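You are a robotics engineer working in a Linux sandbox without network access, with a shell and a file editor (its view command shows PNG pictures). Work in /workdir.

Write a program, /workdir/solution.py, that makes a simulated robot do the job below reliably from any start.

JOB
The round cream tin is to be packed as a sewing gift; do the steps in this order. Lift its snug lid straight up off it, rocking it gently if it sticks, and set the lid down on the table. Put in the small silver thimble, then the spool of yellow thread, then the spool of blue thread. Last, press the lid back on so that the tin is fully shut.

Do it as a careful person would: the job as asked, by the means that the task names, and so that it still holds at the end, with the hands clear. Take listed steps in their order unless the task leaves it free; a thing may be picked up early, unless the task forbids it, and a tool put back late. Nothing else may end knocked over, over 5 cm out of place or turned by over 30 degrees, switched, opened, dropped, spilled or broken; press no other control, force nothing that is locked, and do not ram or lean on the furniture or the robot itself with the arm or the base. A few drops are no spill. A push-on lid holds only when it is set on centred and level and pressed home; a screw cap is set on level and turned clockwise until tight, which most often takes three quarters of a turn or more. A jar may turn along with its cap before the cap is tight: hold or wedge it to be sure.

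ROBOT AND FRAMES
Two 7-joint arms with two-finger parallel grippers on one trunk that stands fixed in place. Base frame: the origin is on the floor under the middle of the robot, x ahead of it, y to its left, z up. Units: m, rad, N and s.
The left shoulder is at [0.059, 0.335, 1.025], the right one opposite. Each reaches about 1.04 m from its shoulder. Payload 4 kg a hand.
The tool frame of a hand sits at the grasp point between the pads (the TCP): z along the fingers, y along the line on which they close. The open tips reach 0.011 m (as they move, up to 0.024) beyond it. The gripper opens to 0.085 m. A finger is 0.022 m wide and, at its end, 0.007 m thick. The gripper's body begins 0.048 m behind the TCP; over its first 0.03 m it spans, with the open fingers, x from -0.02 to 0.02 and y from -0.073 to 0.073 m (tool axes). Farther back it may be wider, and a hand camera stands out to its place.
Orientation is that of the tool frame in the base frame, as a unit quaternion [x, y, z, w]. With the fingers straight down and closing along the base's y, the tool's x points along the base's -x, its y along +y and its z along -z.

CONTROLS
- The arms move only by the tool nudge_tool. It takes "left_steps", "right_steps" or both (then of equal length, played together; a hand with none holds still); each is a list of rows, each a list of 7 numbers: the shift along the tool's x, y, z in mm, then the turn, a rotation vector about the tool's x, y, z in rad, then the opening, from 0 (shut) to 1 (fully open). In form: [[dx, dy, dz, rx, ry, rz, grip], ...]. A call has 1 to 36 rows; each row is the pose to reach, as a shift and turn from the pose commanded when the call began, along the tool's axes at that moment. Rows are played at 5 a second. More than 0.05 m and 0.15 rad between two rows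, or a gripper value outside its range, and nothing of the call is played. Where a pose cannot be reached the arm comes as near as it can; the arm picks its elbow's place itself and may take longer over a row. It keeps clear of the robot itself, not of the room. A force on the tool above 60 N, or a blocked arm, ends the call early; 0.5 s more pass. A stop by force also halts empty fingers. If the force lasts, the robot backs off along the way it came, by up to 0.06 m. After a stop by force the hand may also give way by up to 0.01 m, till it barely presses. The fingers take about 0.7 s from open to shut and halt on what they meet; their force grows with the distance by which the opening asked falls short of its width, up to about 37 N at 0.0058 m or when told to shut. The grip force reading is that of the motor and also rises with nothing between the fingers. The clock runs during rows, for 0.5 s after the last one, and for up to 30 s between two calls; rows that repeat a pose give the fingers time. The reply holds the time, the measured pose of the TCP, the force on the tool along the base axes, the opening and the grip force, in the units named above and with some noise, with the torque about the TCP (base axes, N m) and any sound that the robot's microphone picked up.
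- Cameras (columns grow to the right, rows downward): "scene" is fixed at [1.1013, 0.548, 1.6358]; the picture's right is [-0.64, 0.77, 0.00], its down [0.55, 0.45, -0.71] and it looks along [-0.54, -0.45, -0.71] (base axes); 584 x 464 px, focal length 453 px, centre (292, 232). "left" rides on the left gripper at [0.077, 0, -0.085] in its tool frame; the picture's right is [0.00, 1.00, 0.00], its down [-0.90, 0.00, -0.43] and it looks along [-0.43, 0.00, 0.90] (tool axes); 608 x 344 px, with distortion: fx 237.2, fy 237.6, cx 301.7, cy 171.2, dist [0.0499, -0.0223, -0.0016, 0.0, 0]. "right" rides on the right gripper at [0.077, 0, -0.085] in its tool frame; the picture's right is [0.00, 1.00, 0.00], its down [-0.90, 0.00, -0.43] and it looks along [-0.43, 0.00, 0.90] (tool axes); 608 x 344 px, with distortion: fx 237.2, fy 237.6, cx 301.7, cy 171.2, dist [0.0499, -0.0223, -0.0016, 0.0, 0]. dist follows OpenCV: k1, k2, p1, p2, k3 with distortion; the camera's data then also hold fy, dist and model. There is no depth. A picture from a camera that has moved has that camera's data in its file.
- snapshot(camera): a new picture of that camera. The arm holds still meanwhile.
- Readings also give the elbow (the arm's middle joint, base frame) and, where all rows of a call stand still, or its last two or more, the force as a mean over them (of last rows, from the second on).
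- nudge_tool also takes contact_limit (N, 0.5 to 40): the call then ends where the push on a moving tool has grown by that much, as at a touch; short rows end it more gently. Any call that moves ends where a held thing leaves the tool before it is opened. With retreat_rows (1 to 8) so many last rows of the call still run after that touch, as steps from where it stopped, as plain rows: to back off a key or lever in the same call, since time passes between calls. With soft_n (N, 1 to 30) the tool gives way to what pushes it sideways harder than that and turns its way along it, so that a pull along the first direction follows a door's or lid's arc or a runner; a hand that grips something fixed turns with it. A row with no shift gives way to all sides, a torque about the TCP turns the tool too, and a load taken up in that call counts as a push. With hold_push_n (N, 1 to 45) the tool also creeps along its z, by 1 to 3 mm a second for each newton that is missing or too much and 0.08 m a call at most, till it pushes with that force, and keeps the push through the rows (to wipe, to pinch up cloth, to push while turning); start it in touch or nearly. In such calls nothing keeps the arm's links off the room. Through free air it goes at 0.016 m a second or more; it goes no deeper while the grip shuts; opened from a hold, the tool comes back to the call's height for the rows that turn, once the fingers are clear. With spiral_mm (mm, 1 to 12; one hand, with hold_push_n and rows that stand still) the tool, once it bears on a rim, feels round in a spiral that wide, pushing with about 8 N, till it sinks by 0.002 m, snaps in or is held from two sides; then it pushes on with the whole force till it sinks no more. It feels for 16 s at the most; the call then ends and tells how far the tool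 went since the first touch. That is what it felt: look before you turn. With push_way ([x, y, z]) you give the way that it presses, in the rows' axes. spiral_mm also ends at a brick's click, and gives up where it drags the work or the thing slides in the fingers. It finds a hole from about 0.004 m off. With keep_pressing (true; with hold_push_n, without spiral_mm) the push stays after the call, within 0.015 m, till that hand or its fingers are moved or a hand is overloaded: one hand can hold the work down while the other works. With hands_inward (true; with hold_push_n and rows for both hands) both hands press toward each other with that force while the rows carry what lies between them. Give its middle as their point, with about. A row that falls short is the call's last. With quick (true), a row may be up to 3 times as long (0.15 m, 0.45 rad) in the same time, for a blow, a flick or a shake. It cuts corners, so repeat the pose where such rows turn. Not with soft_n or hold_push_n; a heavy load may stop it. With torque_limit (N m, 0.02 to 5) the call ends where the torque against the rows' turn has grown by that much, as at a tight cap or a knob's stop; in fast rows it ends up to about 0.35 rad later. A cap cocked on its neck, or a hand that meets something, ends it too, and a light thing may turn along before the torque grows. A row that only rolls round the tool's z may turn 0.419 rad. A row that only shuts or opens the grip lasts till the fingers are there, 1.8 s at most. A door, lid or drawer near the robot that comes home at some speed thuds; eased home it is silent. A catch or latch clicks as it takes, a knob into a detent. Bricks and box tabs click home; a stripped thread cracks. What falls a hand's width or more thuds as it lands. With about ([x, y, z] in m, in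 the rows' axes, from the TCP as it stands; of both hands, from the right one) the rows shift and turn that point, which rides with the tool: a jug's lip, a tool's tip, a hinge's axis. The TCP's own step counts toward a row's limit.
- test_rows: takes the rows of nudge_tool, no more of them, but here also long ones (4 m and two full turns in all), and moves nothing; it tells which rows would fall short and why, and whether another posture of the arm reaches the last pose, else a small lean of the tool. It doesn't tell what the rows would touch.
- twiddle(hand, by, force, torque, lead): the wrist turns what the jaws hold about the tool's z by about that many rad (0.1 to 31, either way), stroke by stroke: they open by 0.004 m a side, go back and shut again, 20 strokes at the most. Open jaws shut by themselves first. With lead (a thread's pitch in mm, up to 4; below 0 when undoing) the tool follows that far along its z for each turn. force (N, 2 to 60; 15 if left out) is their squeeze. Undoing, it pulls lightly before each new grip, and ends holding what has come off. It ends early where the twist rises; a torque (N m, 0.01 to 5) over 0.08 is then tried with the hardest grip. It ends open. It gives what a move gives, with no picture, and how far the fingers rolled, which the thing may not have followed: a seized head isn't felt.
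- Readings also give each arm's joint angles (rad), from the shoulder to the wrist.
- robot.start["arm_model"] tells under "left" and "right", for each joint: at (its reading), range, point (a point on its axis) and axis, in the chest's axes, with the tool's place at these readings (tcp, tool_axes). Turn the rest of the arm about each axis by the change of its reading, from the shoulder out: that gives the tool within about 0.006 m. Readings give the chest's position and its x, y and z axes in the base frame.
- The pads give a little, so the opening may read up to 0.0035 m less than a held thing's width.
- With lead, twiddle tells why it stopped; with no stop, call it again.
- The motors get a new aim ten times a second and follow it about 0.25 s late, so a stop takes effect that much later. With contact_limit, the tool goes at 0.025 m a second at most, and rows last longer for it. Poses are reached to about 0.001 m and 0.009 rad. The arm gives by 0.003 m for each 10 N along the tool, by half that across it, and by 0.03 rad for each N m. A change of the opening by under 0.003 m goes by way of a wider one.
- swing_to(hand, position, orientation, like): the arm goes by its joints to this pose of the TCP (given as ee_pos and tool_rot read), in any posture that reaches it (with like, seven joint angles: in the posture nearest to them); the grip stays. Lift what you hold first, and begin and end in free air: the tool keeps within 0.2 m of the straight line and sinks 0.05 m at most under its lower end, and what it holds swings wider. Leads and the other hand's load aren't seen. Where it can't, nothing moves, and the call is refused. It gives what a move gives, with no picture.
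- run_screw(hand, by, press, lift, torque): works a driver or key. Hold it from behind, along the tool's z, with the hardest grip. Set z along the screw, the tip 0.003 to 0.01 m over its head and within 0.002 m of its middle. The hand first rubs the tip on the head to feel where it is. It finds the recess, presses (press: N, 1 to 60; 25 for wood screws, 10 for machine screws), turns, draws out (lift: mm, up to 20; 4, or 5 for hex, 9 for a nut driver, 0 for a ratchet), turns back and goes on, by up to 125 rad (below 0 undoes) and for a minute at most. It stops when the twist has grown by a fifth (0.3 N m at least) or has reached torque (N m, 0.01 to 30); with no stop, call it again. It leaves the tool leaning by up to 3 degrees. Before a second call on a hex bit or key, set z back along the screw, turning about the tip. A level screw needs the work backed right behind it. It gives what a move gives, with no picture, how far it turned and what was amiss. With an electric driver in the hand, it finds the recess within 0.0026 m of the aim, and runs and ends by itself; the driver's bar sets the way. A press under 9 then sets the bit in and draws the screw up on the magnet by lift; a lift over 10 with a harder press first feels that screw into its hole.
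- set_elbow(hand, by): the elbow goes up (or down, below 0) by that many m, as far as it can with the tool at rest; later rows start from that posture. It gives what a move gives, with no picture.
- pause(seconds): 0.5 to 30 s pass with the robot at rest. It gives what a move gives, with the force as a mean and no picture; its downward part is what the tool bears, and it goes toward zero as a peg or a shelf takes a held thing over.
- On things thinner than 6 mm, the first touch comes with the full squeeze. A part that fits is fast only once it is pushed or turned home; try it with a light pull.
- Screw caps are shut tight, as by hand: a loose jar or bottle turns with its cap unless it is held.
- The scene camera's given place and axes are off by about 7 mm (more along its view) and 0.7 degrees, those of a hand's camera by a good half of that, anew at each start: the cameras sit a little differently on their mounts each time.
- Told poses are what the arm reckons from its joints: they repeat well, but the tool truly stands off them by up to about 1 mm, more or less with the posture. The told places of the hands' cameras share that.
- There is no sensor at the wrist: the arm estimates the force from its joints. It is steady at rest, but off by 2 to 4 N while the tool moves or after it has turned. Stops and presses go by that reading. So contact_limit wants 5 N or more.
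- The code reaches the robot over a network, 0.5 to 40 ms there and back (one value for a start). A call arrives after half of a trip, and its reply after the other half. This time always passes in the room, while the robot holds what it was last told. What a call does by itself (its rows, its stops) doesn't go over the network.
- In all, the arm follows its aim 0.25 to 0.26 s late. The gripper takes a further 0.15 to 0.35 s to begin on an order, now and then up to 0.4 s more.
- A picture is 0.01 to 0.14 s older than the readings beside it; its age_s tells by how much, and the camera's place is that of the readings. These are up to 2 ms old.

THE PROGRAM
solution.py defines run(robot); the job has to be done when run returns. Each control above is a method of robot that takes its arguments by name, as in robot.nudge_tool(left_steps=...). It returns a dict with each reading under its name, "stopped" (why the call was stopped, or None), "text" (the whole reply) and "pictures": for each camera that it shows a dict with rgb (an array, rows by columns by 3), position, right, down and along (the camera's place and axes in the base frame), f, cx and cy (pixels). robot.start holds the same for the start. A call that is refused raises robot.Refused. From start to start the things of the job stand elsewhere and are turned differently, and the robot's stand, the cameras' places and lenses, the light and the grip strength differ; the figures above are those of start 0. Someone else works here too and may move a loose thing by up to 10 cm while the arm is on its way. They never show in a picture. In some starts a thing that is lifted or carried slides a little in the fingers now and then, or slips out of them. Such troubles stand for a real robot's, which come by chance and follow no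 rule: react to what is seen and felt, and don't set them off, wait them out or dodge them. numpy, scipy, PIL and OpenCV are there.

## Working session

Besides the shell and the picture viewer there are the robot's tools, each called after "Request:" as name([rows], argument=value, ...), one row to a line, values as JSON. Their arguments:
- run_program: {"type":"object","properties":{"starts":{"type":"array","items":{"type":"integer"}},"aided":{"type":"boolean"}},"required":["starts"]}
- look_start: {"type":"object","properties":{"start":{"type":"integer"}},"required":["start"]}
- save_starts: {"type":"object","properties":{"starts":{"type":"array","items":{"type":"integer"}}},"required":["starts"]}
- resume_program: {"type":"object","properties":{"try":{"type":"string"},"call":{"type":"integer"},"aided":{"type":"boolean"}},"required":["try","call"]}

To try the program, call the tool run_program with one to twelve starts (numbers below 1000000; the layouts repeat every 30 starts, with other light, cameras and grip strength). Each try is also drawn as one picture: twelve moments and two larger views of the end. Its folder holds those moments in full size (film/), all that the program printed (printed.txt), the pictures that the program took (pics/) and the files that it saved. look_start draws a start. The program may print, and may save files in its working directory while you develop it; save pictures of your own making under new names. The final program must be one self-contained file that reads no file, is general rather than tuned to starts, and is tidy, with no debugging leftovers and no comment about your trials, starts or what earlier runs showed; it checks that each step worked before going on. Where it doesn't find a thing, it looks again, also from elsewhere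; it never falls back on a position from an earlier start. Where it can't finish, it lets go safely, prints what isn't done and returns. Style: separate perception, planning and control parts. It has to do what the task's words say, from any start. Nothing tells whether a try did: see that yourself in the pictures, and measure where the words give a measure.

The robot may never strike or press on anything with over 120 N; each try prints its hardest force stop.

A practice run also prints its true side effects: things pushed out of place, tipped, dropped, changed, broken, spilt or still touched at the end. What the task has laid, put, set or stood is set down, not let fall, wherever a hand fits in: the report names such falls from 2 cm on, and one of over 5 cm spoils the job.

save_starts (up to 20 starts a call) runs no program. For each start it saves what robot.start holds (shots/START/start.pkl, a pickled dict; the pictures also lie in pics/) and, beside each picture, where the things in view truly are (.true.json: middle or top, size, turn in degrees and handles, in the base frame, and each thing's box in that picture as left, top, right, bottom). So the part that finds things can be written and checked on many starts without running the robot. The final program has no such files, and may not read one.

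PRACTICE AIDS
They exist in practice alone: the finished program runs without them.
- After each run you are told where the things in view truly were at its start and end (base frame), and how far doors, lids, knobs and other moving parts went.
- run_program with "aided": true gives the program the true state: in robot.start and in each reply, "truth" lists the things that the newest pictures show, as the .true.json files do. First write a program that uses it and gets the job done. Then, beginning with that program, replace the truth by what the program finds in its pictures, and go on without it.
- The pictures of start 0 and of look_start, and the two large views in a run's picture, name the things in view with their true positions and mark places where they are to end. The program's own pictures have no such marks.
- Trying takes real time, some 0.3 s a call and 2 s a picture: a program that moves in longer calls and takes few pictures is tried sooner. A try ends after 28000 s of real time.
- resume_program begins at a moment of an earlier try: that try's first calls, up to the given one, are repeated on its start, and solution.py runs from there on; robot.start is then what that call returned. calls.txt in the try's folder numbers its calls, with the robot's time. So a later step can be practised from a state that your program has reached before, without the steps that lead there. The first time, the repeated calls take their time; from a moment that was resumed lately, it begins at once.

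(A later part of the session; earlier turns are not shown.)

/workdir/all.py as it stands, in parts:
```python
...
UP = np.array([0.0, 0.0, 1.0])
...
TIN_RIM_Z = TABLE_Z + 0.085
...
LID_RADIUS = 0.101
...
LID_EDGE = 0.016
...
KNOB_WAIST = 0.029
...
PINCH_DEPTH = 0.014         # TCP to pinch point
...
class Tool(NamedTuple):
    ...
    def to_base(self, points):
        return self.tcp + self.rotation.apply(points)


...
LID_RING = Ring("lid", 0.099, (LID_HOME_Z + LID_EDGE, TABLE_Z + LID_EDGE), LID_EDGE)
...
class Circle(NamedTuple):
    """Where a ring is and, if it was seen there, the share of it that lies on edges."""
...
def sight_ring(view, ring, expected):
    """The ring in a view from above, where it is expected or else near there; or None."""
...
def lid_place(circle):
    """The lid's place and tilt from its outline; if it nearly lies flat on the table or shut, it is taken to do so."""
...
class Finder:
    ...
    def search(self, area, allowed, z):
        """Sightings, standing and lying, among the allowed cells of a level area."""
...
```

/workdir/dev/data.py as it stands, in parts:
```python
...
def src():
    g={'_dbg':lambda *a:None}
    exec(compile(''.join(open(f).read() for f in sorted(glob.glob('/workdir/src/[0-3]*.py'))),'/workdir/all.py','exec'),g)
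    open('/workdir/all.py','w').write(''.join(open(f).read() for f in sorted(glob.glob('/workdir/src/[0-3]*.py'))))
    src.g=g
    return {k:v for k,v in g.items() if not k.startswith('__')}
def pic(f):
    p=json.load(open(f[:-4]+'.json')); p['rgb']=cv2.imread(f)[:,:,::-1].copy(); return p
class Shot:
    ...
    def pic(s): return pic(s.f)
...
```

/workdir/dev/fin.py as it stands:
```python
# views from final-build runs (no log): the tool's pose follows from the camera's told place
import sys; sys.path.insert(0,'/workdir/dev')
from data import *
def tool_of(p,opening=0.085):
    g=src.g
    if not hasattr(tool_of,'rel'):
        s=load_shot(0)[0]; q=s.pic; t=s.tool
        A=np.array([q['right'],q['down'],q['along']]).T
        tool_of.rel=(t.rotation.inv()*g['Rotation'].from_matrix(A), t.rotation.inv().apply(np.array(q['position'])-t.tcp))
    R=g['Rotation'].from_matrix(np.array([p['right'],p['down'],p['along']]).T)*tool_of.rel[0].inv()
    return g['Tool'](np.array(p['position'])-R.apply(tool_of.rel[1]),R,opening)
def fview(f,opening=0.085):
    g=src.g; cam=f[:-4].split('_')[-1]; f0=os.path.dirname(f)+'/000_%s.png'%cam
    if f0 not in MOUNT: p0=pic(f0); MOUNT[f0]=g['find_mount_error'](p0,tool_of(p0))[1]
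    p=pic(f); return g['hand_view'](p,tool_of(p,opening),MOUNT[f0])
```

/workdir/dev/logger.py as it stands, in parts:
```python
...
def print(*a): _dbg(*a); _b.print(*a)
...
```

View /workdir/v/a.png

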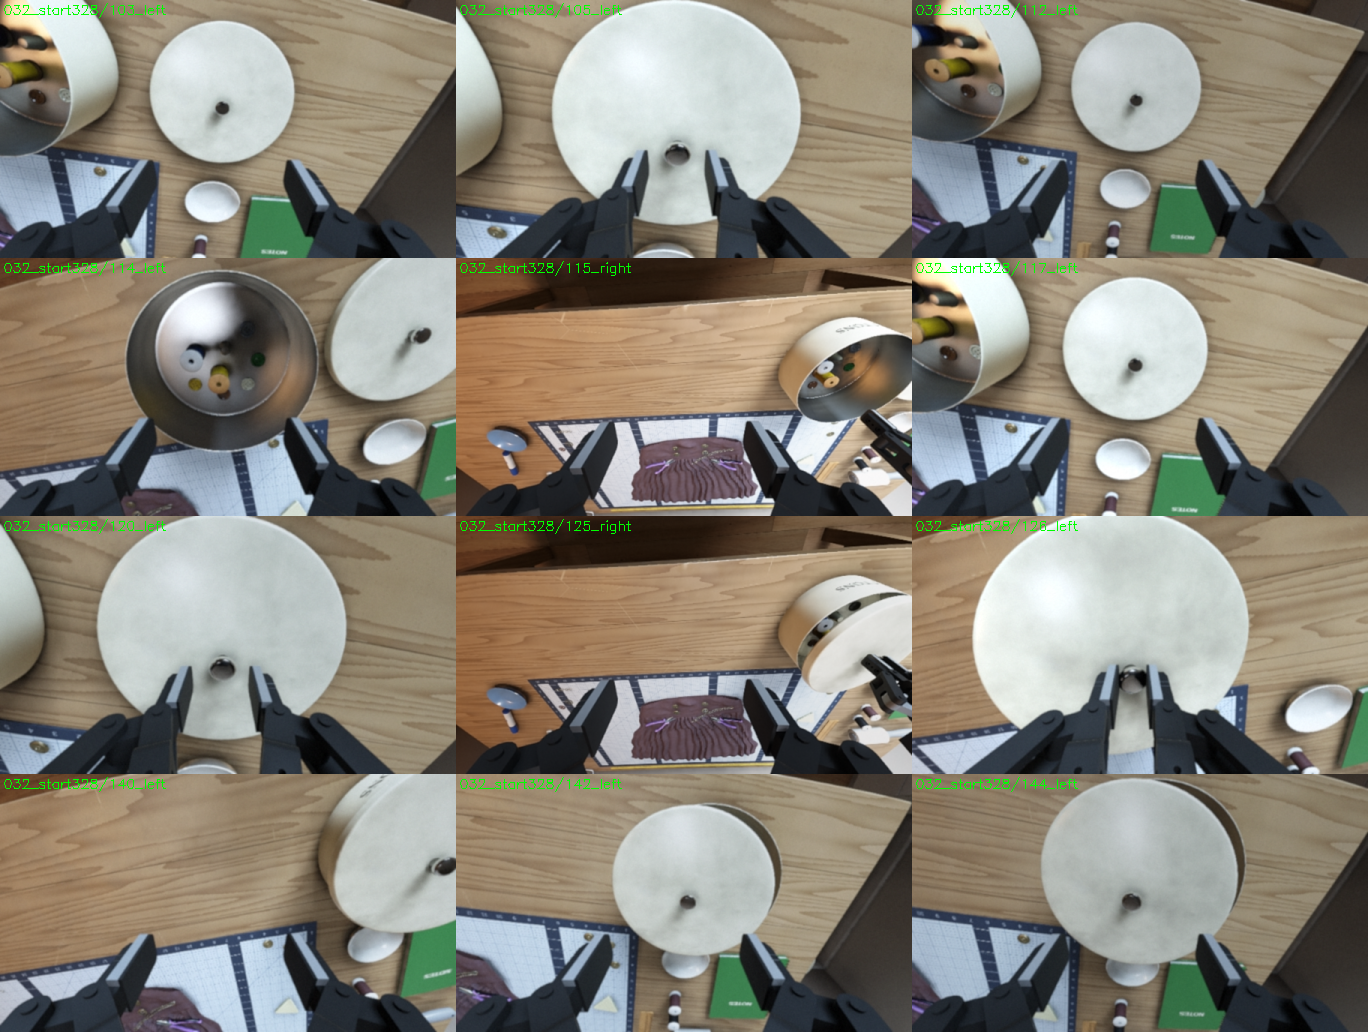

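```bash
cd /workdir; cat > /tmp/t.py <<'EOF'
import sys; sys.path.insert(0,'dev')
from fin import *
globals().update(src())
for f in('runs/032_start328/pics/126_left.png','runs/025_start213/pics/121_right.png','runs/025_start213/pics/152_right.png'):
    v=fview(f,0.022); t=tool_of(pic(f)); p=t.to_base(PINCH_DEPTH*UP)
    c=sight_ring(v,LID_RING,Circle(p-(KNOB_WAIST-LID_EDGE)*UP))
    if c is None: print(f,None); continue
    place,tilt=lid_place(c); a=np.linalg.norm(tilt)
    print(f[5:],'off',(1000*(c.centre-p)).round(1),'tilt',np.degrees(c.tilt).round(1),'sup %.2f'%c.support,'low edge over rim mm %.1f'%(1000*(place[2]-LID_RADIUS*np.sin(a)-TIN_RIM_Z)))
EOF
python /tmp/t.py; grep -h '^held lid' runs/0[123]*/trace.txt | python -c "
import sys,re,numpy as np
a=[np.degrees(np.hypot(*eval(m.group(1)))) for l in sys.stdin for m in [re.search(r' s(\[.*?\])',l)] if m]
print(len(a),np.sort(a)[::-1][:12].round(1))"; sed -n '60,$p' dev/logger.py
```

```text
032_start328/pics/126_left.png off [  0.1  -3.  -19.1] tilt [ 2.  10.1] sup 0.98 low edge over rim mm -1.4
runs/025_start213/pics/121_right.png None
025_start213/pics/152_right.png off [ -0.1  -0.1 -14. ] tilt [-1.3 -1.1] sup 0.94 low edge over rim mm 17.3
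101 [3.8 2.9 1.6 1.6 1.4 1.4 1.4 1.4 1.3 1.2 1.1 1. ]
                        extra=[x for x in r['text'].split('\n') if not x.startswith(('left_','right_','left joints','right joints','chest','time','stopped'))]
                        _dbg('  #%d'%s.n,r['time'],('cpu%.1f'%cpu if cpu>0.5 else ''),s.where(),k[0].upper(),r[k+'_ee_pos'],'F',r[k+'_force'],'o',r[k+'_opening'],'q7',r[k+'_joint angles'][6],(r['stopped'] or '').replace('the force on the tool changed by as much as was asked','TOUCH').split(';')[0],extra or '',ch)
            elif name=='snapshot':
                s.note(r,name,kw['camera']); _dbg('  #%d'%s.n,('cpu%.1f'%cpu if cpu>0.5 else ''),'snap',len(s.log)-1,kw['camera'],s.log[-1]['tag'])
            s.cpu=_time.process_time()
            return r
        return call
_run=run
def run(robot):
    r=_Logged(robot)
    try: _run(r)
    finally: _json.dump(r.log,open('log.json','w')); open('trace.txt','w').write('\n'.join(_lines)+'\n')
```

```bash
cd /workdir && wc -l src/*.py solution.py && cat src/00_common.py src/20_planning.py
```

```text
   112 src/00_common.py
   156 src/10_view.py
   160 src/11_round.py
   222 src/12_items.py
    74 src/13_room.py
   339 src/20_planning.py
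   190 src/30_control.py
   410 src/40_job.py
  1654 solution.py
  3317 total
"""Pack the sewing tin: lid off, thimble and two spools in, lid pressed home."""

from functools import partial
from itertools import chain
from typing import NamedTuple, Optional

import cv2
import numpy as np
from scipy import ndimage
from scipy.optimize import least_squares, minimize
from scipy.spatial.transform import Rotation

# =============================================================================
# Dimensions (m, rad)
# =============================================================================

UP = np.array([0.0, 0.0, 1.0])
LEVEL = np.zeros(2)
TABLE_Z = 0.78

TIN_RADIUS = 0.098
TIN_RIM_Z = TABLE_Z + 0.085
TIN_FLOOR_Z = TABLE_Z + 0.004
BUTTON_RADIUS = 0.011
BUTTON_HEIGHT = 0.004

# A lid's place is the middle of its lower edge; its heights count from there.
LID_RADIUS = 0.101
LID_HOME_Z = TABLE_Z + 0.071
LID_EDGE = 0.016
LID_HEIGHT = 0.018
KNOB_RADIUS = 0.011
KNOB_WAIST = 0.029
KNOB_TOP = 0.034

SIDES = ("left", "right")
OTHER_SIDE = {"left": "right", "right": "left"}
OUTWARD = {"left": 1.0, "right": -1.0}
SHOULDER = {side: np.array([0.06, 0.333 * OUTWARD[side], 1.025]) for side in SIDES}
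ARM_LENGTH = 0.724          # shoulder to wrist, the elbow still slightly bent
HAND_LENGTH = 0.3235        # wrist to pinch point
PINCH_DEPTH = 0.014         # TCP to pinch point
TIP_DEPTH = 0.010           # pinch point to finger tips
FINGER_HALF_WIDTH = 0.011
CAMERA_PLACE = np.array([0.077, 0.0, -0.085 - PINCH_DEPTH])
FULL_OPENING = 0.085


class Kind(NamedTuple):
    """A small round thing that goes into the tin."""
    name: str
    grip_height: float
    profile: tuple          # (height, radius) of its base, of both ends of its body, and of its top

    @property
    def radius(self):
        return self.profile[0][1]

    @property
    def length(self):
        return self.profile[-1][0]


SPOOL_PROFILE = ((0.0, 0.014), (0.005, 0.0115), (0.038, 0.0115), (0.042, 0.014))
THIMBLE = Kind("thimble", 0.014, ((0.0, 0.009), (0.0, 0.0086), (0.019, 0.0066), (0.022, 0.0045)))
YELLOW_SPOOL = Kind("yellow spool", 0.020, SPOOL_PROFILE)
BLUE_SPOOL = Kind("blue spool", 0.020, SPOOL_PROFILE)
PACKING_ORDER = (THIMBLE, YELLOW_SPOOL, BLUE_SPOOL)


class Item(NamedTuple):
    """Where such a thing rests: the point under its middle and, if it lies, the way it points."""
    kind: Kind
    foot: np.ndarray
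    heading: Optional[float] = None

    @property
    def spread(self):
        """The radius of the ground that it covers."""
        return self.kind.radius if self.heading is None else 0.6 * self.kind.length


class Setback(Exception):
    """A step went wrong; it may be tried again."""


def at_height(places, z):
    flat = np.asarray(places, float)[..., :2]
    return np.concatenate([flat, np.full(flat.shape[:-1] + (1,), z)], axis=-1)


def flat_distance(a, b):
    gap = np.asarray(a)[..., :2] - np.asarray(b)[..., :2]
    return np.hypot(gap[..., 0], gap[..., 1])


def detour(start, by, end):
    return flat_distance(start, by) + flat_distance(by, end) - flat_distance(start, end)


def unit(vectors):
    return vectors / (np.linalg.norm(vectors, axis=-1, keepdims=True) + 1e-12)


def tipping(tilt):
    """The rotation that tips the vertical toward the way of a level vector, by an angle of its length."""
    return Rotation.from_rotvec(np.cross(UP, at_height(tilt, 0.0)))


def tip_reach(opening):
    """How far the finger tips stand beyond the TCP at this opening."""
    return np.sqrt(0.057 ** 2 - (opening / 2 - 0.006) ** 2) - 0.033

# =============================================================================
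# Planning
# =============================================================================

FINGERS_DOWN = Rotation.from_quat([0.0, 1.0, 0.0, 0.0])
LEAST_TWIST, MOST_TWIST = np.radians([12, 320])
TWISTS = np.radians(np.arange(15, 271, 15))
PITCHES = np.radians([0, 7, -7, 14, -14, 21, -21, -28, -35])
APPROACH_PLAY, RELEASE_PLAY = 0.020, 0.009
AMPLE_ROOM = 0.014
CARRY_Z = TIN_RIM_Z + 0.052
LOOKOUT_Z = TABLE_Z + 0.27
HAND_GAP = 0.31


class Pose(NamedTuple):
    """A hand's pinch point, its turn about the vertical, its lean about the closing line, and a tilt of it all."""
    point: np.ndarray
    yaw: float
    pitch: float = 0.0
    tilt: np.ndarray = LEVEL

    def at(self, point):
        return self._replace(point=np.asarray(point, float))

    def at_z(self, z):
        return self.at(at_height(self.point, z))

    def raised(self, by):
        return self.at(self.point + tipping(self.tilt).apply(by * UP))


class Grasp(NamedTuple):
    """How a hand takes an item, and how wide that is between the fingers."""
    side: str
    item: Item
    pose: Pose
    width: float


class Obstacle(NamedTuple):
    """An upright cylinder, solid or only its wall."""
    centre: np.ndarray
    radius: float
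    top: float
    hollow: bool = False

    def distance(self, points):
        across = flat_distance(points, self.centre) - self.radius
        if self.hollow:
            across = np.abs(across) - 0.002
        above = points[..., 2] - self.top
        outside = np.hypot(np.maximum(across, 0), np.maximum(above, 0))
        return outside + np.minimum(np.maximum(across, above), 0)


def tin_obstacles(tin):
    return [Obstacle(tin, TIN_RADIUS - 0.002, TIN_RIM_Z, hollow=True)]


def lid_obstacles(lid):
    return [Obstacle(lid, LID_RADIUS, lid[2] + LID_HEIGHT), Obstacle(lid, KNOB_RADIUS, lid[2] + KNOB_TOP)]


def item_obstacles(item):
    kind = item.kind
    if item.heading is None:
        return [Obstacle(item.foot, kind.radius, item.foot[2] + kind.length)]
    along = kind.length / 4 * np.array([np.cos(item.heading), np.sin(item.heading), 0.0])
    return [Obstacle(item.foot + end * along, 1.2 * kind.radius, item.foot[2] + 2 * kind.radius)
            for end in (-1, 1)]


def button_obstacles(buttons):
    return [Obstacle(button, BUTTON_RADIUS, TIN_FLOOR_Z + BUTTON_HEIGHT) for button in buttons]


def clutter_obstacles(cells):
    return [Obstacle(cell, 0.004, TABLE_Z + 0.022) for cell in cells]


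def hand_rotation(yaw, pitch):
    yaw, pitch = np.broadcast_arrays(yaw, pitch)
    return Rotation.from_euler("ZY", np.stack([yaw, -pitch], axis=-1)) * FINGERS_DOWN


def bearing(side, point):
    way = np.asarray(point)[..., :2] - SHOULDER[side][:2]
    return np.arctan2(way[..., 1], way[..., 0])


def yaw_for(side, point, twist):
    """The wrist's range lies to one side of the arm's own bearing; twist counts into it."""
    return bearing(side, point) + OUTWARD[side] * twist


def twist_of(side, point, yaw):
    return (OUTWARD[side] * (yaw - bearing(side, point))) % (2 * np.pi)


def within_reach(side, point, rotation):
    wrist = point - rotation.apply(HAND_LENGTH * UP)
    return np.linalg.norm(wrist - SHOULDER[side], axis=-1) <= ARM_LENGTH


def tool_frame(side, pose):
    """TCP and rotation for a pose; beyond the arm's reach the hand leans out as little as will do."""
    way = bearing(side, pose.point)
    leans = np.radians(np.arange(0, 50, 0.25))[:, None] * [np.sin(way), -np.cos(way), 0.0]
    rotations = Rotation.from_rotvec(leans) * tipping(pose.tilt) * hand_rotation(pose.yaw, pose.pitch)
    reaches = within_reach(side, pose.point, rotations)
    rotation = rotations[int(np.argmax(reaches)) if reaches.any() else -1]
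    return pose.point - rotation.apply(PINCH_DEPTH * UP), rotation


def hand_spheres(opening):
    """Spheres (x, y, z, radius) that wrap the hand, in tool axes from the pinch point."""
    gap, tip = opening / 2, tip_reach(opening) - PINCH_DEPTH
    quarter = [(0.007, gap + 0.004, tip - 0.004, 0.0045), (0.003, gap + 0.007, tip - 0.015, 0.009),
               (0.003, gap + 0.007, tip - 0.027, 0.009), (0.003, gap + 0.007, tip - 0.039, 0.009),
               (0.006, gap + 0.010, tip - 0.053, 0.014), (0.003, gap + 0.028, tip - 0.057, 0.012),
               (0.003, 0.75 * gap + 0.036, tip - 0.070, 0.012), (0.003, 0.5 * gap + 0.045, tip - 0.084, 0.012),
               (0.003, 0.064, -0.100, 0.012), (0.000, 0.020, -0.082, 0.021)]
    fingers = [(sx * x, sy * y, z, r) for x, y, z, r in quarter for sx in (-1, 1) for sy in (-1, 1)]
    body, plug, camera = (0, 0, -0.135, 0.047), (-0.045, 0, -0.135, 0.022), (0.083, 0, -0.112, 0.024)
    return np.array(fingers + [body, plug, camera])


def placed_spheres(points, rotations, opening):
    spheres = hand_spheres(opening)
    centres = np.einsum("nij,sj->nsi", rotations.as_matrix(), spheres[:, :3])
    return centres + np.reshape(points, (-1, 1, 3)), spheres[:, 3]


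def hand_room(points, rotations, opening, obstacles):
    """The least gap between the hand and the obstacles at each pose, capped at what is ample."""
    centres, radii = placed_spheres(points, rotations, opening)
    room = np.full(len(centres), AMPLE_ROOM)
    for obstacle in obstacles:
        room = np.minimum(room, (obstacle.distance(centres) - radii).min(axis=1))
    return room


def lowest_pinch(pitch):
    """The pinch point's height over a surface when the finger tips just touch it."""
    return TIP_DEPTH * np.cos(pitch) + FINGER_HALF_WIDTH * abs(np.sin(pitch))


def grip_height(item, pitch):
    wanted = item.kind.grip_height if item.heading is None else item.kind.radius
    return max(wanted, lowest_pinch(pitch) + 0.003)


def hidden_by_tin(item, tin, points, rotations):
    """Whether the tin's wall stands between an item and the camera of a hand at these poses."""
    rays = points + rotations.apply(CAMERA_PLACE) - item.foot
    at_rim = item.foot + rays * (TIN_RIM_Z - item.foot[2]) / rays[..., 2:]
    return flat_distance(at_rim, tin) < min(TIN_RADIUS + 0.02, flat_distance(item.foot, tin))


def last_look_z(item):
    return item.foot[2] + item.kind.length + 0.02


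def ways_to_grip(side, item):
    """(width, twists, tolls): a standing item is gripped from any side, a lying one across or else by its ends."""
    if item.heading is None:
        yield 2 * item.kind.radius, TWISTS, 0.0005 * TWISTS
        return
    skews = np.tile([0.0, -0.17, 0.17], 2)
    for width, turn, toll in ((2 * item.kind.radius, 0.0, 0.0), (item.kind.length + 0.001, np.pi / 2, 0.007)):
        twists = twist_of(side, item.foot, item.heading + turn + np.repeat([0, np.pi], 3) + skews)
        usable = (twists > LEAST_TWIST) & (twists < MOST_TWIST)
        yield width, twists[usable], (toll + 0.0005 * twists + 0.012 * np.abs(skews))[usable]


def best_grasp(side, item, pitch, tin, obstacles, clutter):
    """The roomiest grasp at one pitch, as (merit, grasp); clutter may be flat, so it only sways the choice."""
    point, options = item.foot + grip_height(item, pitch) * UP, []
    for width, twists, tolls in ways_to_grip(side, item):
        yaws = yaw_for(side, point, twists)
        rotations = hand_rotation(yaws, pitch)
        merit = hand_room(point, rotations, width + APPROACH_PLAY, obstacles)
        merit[(merit < -0.003) | ~within_reach(side, point + 0.05 * UP, rotations)] = -np.inf
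        merit -= tolls + 0.005 * hidden_by_tin(item, tin, at_height(point, last_look_z(item)), rotations)
        best = np.argmax(merit + 0.4 * hand_room(point, rotations, width + APPROACH_PLAY, clutter))
        options.append((merit[best], Grasp(side, item, Pose(point, yaws[best], pitch), width)))
    return max(options, key=lambda option: option[0])


def hover_pose(grasp, tin):
    """A pose high over an item, turned as nearly like its grasp as lets the camera see it."""
    pose = grasp.pose._replace(pitch=0.0).at_z(CARRY_Z)
    yaws = np.r_[pose.yaw, yaw_for(grasp.side, pose.point, TWISTS)]
    hidden = hidden_by_tin(grasp.item, tin, pose.point, hand_rotation(yaws, 0.0))
    return pose._replace(yaw=yaws[np.argmin(np.abs(yaws - pose.yaw) + 10 * hidden)])


class SlotTable:
    """For spots on the tin's floor and turns of the hand: the room there is to set one item down."""

    def __init__(self, grasp, spots, obstacles):
        side, item, pitch = grasp.side, grasp.item, grasp.pose.pitch
        self.item, self.pitch, self.spots, self.opening = item, pitch, spots, grasp.width + RELEASE_PLAY
        self.points = np.repeat(spots, len(TWISTS), axis=0) + grip_height(item, pitch) * UP
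        twists = np.tile(TWISTS, len(spots))
        self.yaws = yaw_for(side, self.points, twists)
        self.rotations = hand_rotation(self.yaws, pitch)
        room = hand_room(self.points, self.rotations, self.opening, obstacles)
        over_rim = self.points * [1, 1, 0] + TIN_RIM_Z * UP
        room[~within_reach(side, over_rim, self.rotations)] = -np.inf
        self.room = (room - 0.0003 * twists).reshape(len(spots), -1)
        for obstacle in obstacles:
            gap = obstacle.distance(spots) - item.spread
            self.room = np.minimum(self.room, gap[:, None])

    def room_beside(self, earlier):
        """Room by [the earlier item's spot, this one's spot, twist]."""
        centres, radii = placed_spheres(self.points, self.rotations, self.opening)
        top = TIN_FLOOR_Z + earlier.item.kind.length
        low = (centres[..., 2] - radii).min(axis=0) < top + AMPLE_ROOM
        rooms = []
        for spot in self.spots:
            neighbour = Obstacle(spot, earlier.item.spread, top)
            fingers = (neighbour.distance(centres[:, low]) - radii[low]).min(axis=1).reshape(self.room.shape)
            rooms.append(np.minimum(fingers, (neighbour.distance(self.spots) - self.item.spread)[:, None]))
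        return np.array(rooms, np.float32)

    def pose(self, spot):
        index = spot * len(TWISTS) + int(np.argmax(self.room[spot]))
        return Pose(self.points[index], self.yaws[index], self.pitch)


def floor_spots(tin):
    steps = np.arange(-0.054, 0.055, 0.009)
    return np.array([(tin[0] + x, tin[1] + y, TIN_FLOOR_Z) for x in steps for y in steps if np.hypot(x, y) < 0.055])


def plan_grasp(item, tin, obstacles, sides, clutter=()):
    """The grasp with which an item can best be taken and also be set down in the tin, or None."""
    best_merit, best = -np.inf, None
    for side in sides:
        for pitch in PITCHES:
            toll = 0.01 * abs(pitch) + 0.1 * max(OUTWARD[side] * (tin[1] - item.foot[1]), 0)
            merit, grasp = best_grasp(side, item, pitch, tin, obstacles, clutter)
            if merit - toll > best_merit:
                slots = SlotTable(grasp, floor_spots(tin), tin_obstacles(tin))
                room = np.sort(slots.room.max(axis=1))[-len(slots.spots) // 4]
                merit += min(room - 0.008, 0) - toll
                if merit > best_merit and room > -0.008:
                    best_merit, best = merit, grasp
    return best


def plan_lift(grasp, tin, obstacles):
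    """The pose to lift a gripped item to: on a slant, in from the table's near edge, as far as there is room."""
    side, item, start = grasp.side, grasp.item, grasp.pose
    for inward in np.arange(tin[0] - start.point[0], 0.02, -0.02):
        for aside in (0.0, 0.04, -0.04, 0.08, -0.08):
            top = at_height(start.point + [inward, aside, 0.0], CARRY_Z)
            yaw = start.yaw + bearing(side, top) - bearing(side, start.point)
            ways = np.linspace(0, top - start.point)
            rotations = hand_rotation(np.linspace(start.yaw, yaw), start.pitch)
            rooms = [hand_room(start.point + ways, rotations, grasp.width, obstacles)]
            rooms += [obstacle.distance(item.foot + ways) - item.spread for obstacle in obstacles]
            if within_reach(side, top, rotations[-1]) and all(room.min() >= min(room[0], 0.012) for room in rooms):
                return start._replace(point=top, yaw=yaw)
    return start.at_z(CARRY_Z)


def plan_slot(grasps, tin, obstacles):
    """The pose in which to set down the first of the grasped items so that the others fit in after it."""
    spots = floor_spots(tin)
    gaps = np.min([obstacle.distance(spots) for obstacle in obstacles], axis=0)
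    spots = spots[np.argsort(-gaps)[:60]]
    tables = [SlotTable(grasp, spots, obstacles) for grasp in grasps]

    def along(values, *axes):
        return np.expand_dims(values, [axis for axis in range(len(tables)) if axis not in axes])

    merit = 0.0
    for turn, table in enumerate(tables):
        room = along(table.room.astype(np.float32), turn)
        for before in range(turn):
            room = np.minimum(room, along(table.room_beside(tables[before]), before, turn))
        merit = merit - np.exp(-np.maximum(room.max(axis=-1), -0.02 if turn else -0.1) / 0.003)
    return tables[0].pose(np.unravel_index(np.argmax(merit), merit.shape)[0])


def knob_grasp(side, lid, pitch, tilt=LEVEL):
    height = max(KNOB_WAIST, LID_HEIGHT + lowest_pinch(pitch) + 0.0015)
    return Pose(lid, yaw_for(side, lid, TWISTS[0]), pitch, tilt).raised(height)


def knob_pitch(side, places):
    """The least pitch with which this arm can carry the lid level over all these places."""
    for pitch in np.radians(np.arange(0, 31, 3)):
        grasps = [knob_grasp(side, place, pitch).at_z(CARRY_Z + 0.01) for place in places]
        if all(within_reach(side, grasp.point, hand_rotation(grasp.yaw, pitch)) for grasp in grasps):
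            break
    return pitch


def nearest_side(*places):
    return min(SIDES, key=lambda side: flat_distance(np.array(places), SHOULDER[side]).max())


def plan_parking(spots, margins, tin, lid, items):
    """The spot of bare table for the lid, well clear of the tin and the items, or None."""
    room = np.minimum(margins, flat_distance(spots, tin) - LID_RADIUS - TIN_RADIUS - 0.015)
    # The table's near edge can be faint against the floor, so the lid stays about as far in as the tin.
    room = np.minimum(room, spots[:, 0] - tin[0] + 0.055)
    for item in items:
        room = np.minimum(room, flat_distance(spots, item.foot) - LID_RADIUS - 0.035)
    stretch = np.min([np.maximum(flat_distance(spots, SHOULDER[side]), flat_distance(lid, SHOULDER[side]))
                      for side in SIDES], axis=0)
    merit = np.minimum(room, 0.03) - 0.02 * flat_distance(spots, tin) - 0.2 * np.maximum(stretch - 0.66, 0)
    usable = (room > 0) & (stretch < 0.8)
    return spots[usable][np.argmax(merit[usable])] if usable.any() else None


def peering_pose(side, place, pitch=0.0):
    return knob_grasp(side, place, pitch).at_z(max(place[2], TIN_RIM_Z) + 0.075)


def lookout_pose(side, tin, ahead=-0.12, aside=HAND_GAP):
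    """A pose high beside the tin from which the hand's camera overlooks the table; the plain one is out of the way."""
    point = at_height(tin[:2] + [ahead, OUTWARD[side] * aside], LOOKOUT_Z)
    return Pose(point, OUTWARD[side] * max(OUTWARD[side] * yaw_for(side, point, LEAST_TWIST), 0.0), 0.2)


def further_lookouts(tin):
    return [(side, lookout_pose(side, tin, ahead, aside))
            for ahead, aside in ((-0.1, 0.16), (0.02, 0.36), (-0.18, -0.03), (-0.1, 0.56)) for side in SIDES]


def reachable(place):
    return place[0] > 0.25 and flat_distance(place, SHOULDER[nearest_side(place)]) < 0.85
```

```bash
cd /workdir && cat src/30_control.py
```

```text
# =============================================================================
# Control: one hand
# =============================================================================

ROW_TIME = 0.2
MAX_ROWS = 36
FAST, STEADY, SLOW, PROBE, CREEP = 0.22, 0.15, 0.06, 0.025, 0.015
TURN_SPEED = 0.65
TOUCH_FORCE = 6.0
PLAIN_POSTURE = [-0.3, 0.5, -0.4, 1.6, 0.2, 1.1, 2.5]


class Rig:
    """The robot, its latest readings, and what the lid's sounds have told."""

    def __init__(self, robot):
        self.robot = robot
        self.reading = robot.start
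        self.lid_fast = True

    def call(self, control, **arguments):
        try:
            return getattr(self.robot, control)(**arguments)
        except self.robot.Refused as refusal:
            raise Setback(f"{control} was refused: {refusal}") from refusal

    def act(self, control, **arguments):
        """Run a control that moves or waits; gives why it ended early, or None."""
        self.reading = self.call(control, **arguments)
        heard = " ".join(line for line in self.reading["text"].splitlines() if line.startswith("heard"))
        if "pop" in heard or "snap" in heard:
            self.lid_fast = heard.rfind("snap") > heard.rfind("pop")
        return self.reading["stopped"] or ("a pose is out of reach" if "out of reach" in self.reading["text"] else None)

    def picture(self, camera):
        if self.reading is self.robot.start:
            return self.reading["pictures"][camera]
        return self.call("snapshot", camera=camera)["pictures"][camera]


class Hand:
    """Moves one hand through poses. Rows count from the commanded pose, so that is tracked here."""

    def __init__(self, rig, side):
        self.rig, self.side = rig, side
        self.aim = (self.tcp, self.rotation)
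        self.grip = min(self.opening / FULL_OPENING, 1.0)
        facing = self.rotation.apply([-1.0, 0.0, 0.0])
        twist = twist_of(side, self.point, np.arctan2(facing[1], facing[0]))
        self.pose = Pose(self.point, yaw_for(side, self.point, (twist + 1.0) % (2 * np.pi) - 1.0))
        self.taken_at = None
        self.mount = (0.0, np.zeros(4))

    def read(self, name):
        return self.rig.reading[f"{self.side}_{name}"]

    @property
    def tcp(self):
        return np.array(self.read("ee_pos"))

    @property
    def rotation(self):
        return Rotation.from_quat(self.read("tool_rot"))

    @property
    def point(self):
        return self.tcp + self.rotation.apply(PINCH_DEPTH * UP)

    @property
    def opening(self):
        return self.read("opening")

    @property
    def holding(self):
        return self.grip == 0 and self.opening > 0.006

    def view(self):
        picture, tool = self.rig.picture(self.side), Tool(self.tcp, self.rotation, self.opening)
        if self.mount[0] < 2.0 and self.opening > 0.05:
            self.mount = max(self.mount, find_mount_error(picture, tool), key=lambda mount: mount[0])
        return hand_view(picture, tool, self.mount[1])

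    def nudge(self, rows, **options):
        return self.rig.act("nudge_tool", **{f"{self.side}_steps": rows}, **options)

    def path_to(self, goal, speed, eased):
        start = self.pose
        swing = abs(goal.yaw - start.yaw) + abs(goal.pitch - start.pitch) + np.linalg.norm(goal.tilt - start.tilt)
        duration = max(np.linalg.norm(goal.point - start.point) / speed, swing / TURN_SPEED)
        fewest = int(duration / ROW_TIME) + 1 + 2 * eased
        for count in range(fewest, fewest + 60):
            rows = np.arange(count)
            pace = np.minimum(np.minimum(rows + 0.7, count - rows - 0.3), 2.4) if eased else np.ones(count)
            shares = np.cumsum(pace) / pace.sum()
            path = [Pose(*(a + share * (b - a) for a, b in zip(start, goal))) for share in shares]
            frames = [self.aim] + [tool_frame(self.side, pose) for pose in path]
            if all(np.linalg.norm(b[0] - a[0]) < 0.048 and (a[1].inv() * b[1]).magnitude() < 0.145
                   for a, b in zip(frames, frames[1:])):
                break
        return path + [goal] * eased

    def play(self, path, **options):
        """Go through poses; gives why the hand stopped on the way, or None."""
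        for first in range(0, len(path), MAX_ROWS):
            poses = path[first:first + MAX_ROWS]
            frames = [tool_frame(self.side, pose) for pose in poses]
            origin, back = self.aim[0], self.aim[1].inv()
            rows = [np.r_[1000 * back.apply(tcp - origin), (back * rotation).as_rotvec(), self.grip].tolist()
                    for tcp, rotation in frames]
            stop = self.nudge(rows, **options)
            if stop:
                misses = [np.linalg.norm(tcp - self.tcp) + 0.1 * (rotation.inv() * self.rotation).magnitude()
                          for tcp, rotation in frames]
                turning = (back * frames[-1][1]).magnitude() > 0.01 or (back * self.rotation).magnitude() > 0.03
                self.aim = (self.tcp, self.rotation if turning else frames[-1][1])
                self.pose = poses[np.argmin(misses)].at(self.point)
                return stop
            self.aim, self.pose = frames[-1], poses[-1]
        return None

    def check(self, stop):
        if self.taken_at is not None and not self.holding:
            self.taken_at = None
            raise Setback("it slipped from the fingers")
        if stop:
            raise Setback(stop)

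    def move(self, goal, speed=FAST, opening=None):
        if opening is not None:
            self.grip = opening / FULL_OPENING
        self.check(self.play(self.path_to(goal, speed, eased=True)))

    def feel(self, goal, speed=CREEP, force=TOUCH_FORCE):
        """Creep toward a pose; True if the hand met something before it got there."""
        stop = self.play(self.path_to(goal, speed, eased=False), contact_limit=force)
        touched = stop is not None and "force" in stop
        self.check(None if touched else stop)
        return touched

    def set_fingers(self, opening):
        self.grip, self.taken_at = opening / FULL_OPENING, None
        self.nudge([[0.0] * 6 + [self.grip]])

    def pick(self, grasp, narrowest, widest):
        """Come down on a thing and grip it; True if the fingers then hold something of its width."""
        if self.feel(grasp, PROBE) and self.point[2] > grasp.point[2] + 0.004:
            return False
        opening = self.opening
        self.set_fingers(0.0)
        if not narrowest < self.opening < widest + 0.0015:
            self.set_fingers(opening)
            return False
        self.taken_at = grasp
        return True

    def put_down(self, pose, opening):
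        """Lower what is held until it bears on something, and let go."""
        self.move(pose.at_z(min(pose.point[2] + 0.02, self.pose.point[2])), SLOW)
        if not self.feel(pose.raised(-0.012)):
            raise Setback("nothing bears it where it was to be set down")
        self.set_fingers(opening)

    def rise(self, speed=SLOW):
        if self.pose.point[2] < CARRY_Z - 0.001:
            self.move(self.pose.at_z(CARRY_Z), speed)

    def rock(self):
        """Tip what is held a little to all four sides."""
        tips = [(0, 1), (0, -1), (0, 0), (1, 0), (-1, 0), (0, 0)]
        rows = [[0.0, 0.0, 0.0, 0.035 * x, 0.05 * y, 0.0, self.grip] for x, y in tips for _ in range(2)]
        self.check(self.nudge(rows))

    def back_off(self):
        """Put back whatever is still held, and rise clear."""
        self.rise()
        if self.taken_at is not None:
            self.move(self.taken_at.at_z(CARRY_Z), STEADY)
            self.put_down(self.taken_at, self.opening + 0.014)
            self.rise()

    def untangle(self):
        """If the shoulder or the wrist is turned over, near a joint's end, swing into the plain posture."""
        joints = self.read("joint angles")
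        if min(joints[5], joints[6]) < 0 or max(abs(joints[0]), abs(joints[2])) > 1.8:
            tcp, rotation = tool_frame(self.side, self.pose)
            self.rig.act("swing_to", hand=self.side, position=tcp.tolist(),
                         orientation=rotation.as_quat().tolist(), like=PLAIN_POSTURE)
            self.aim = (self.tcp, self.rotation)
```

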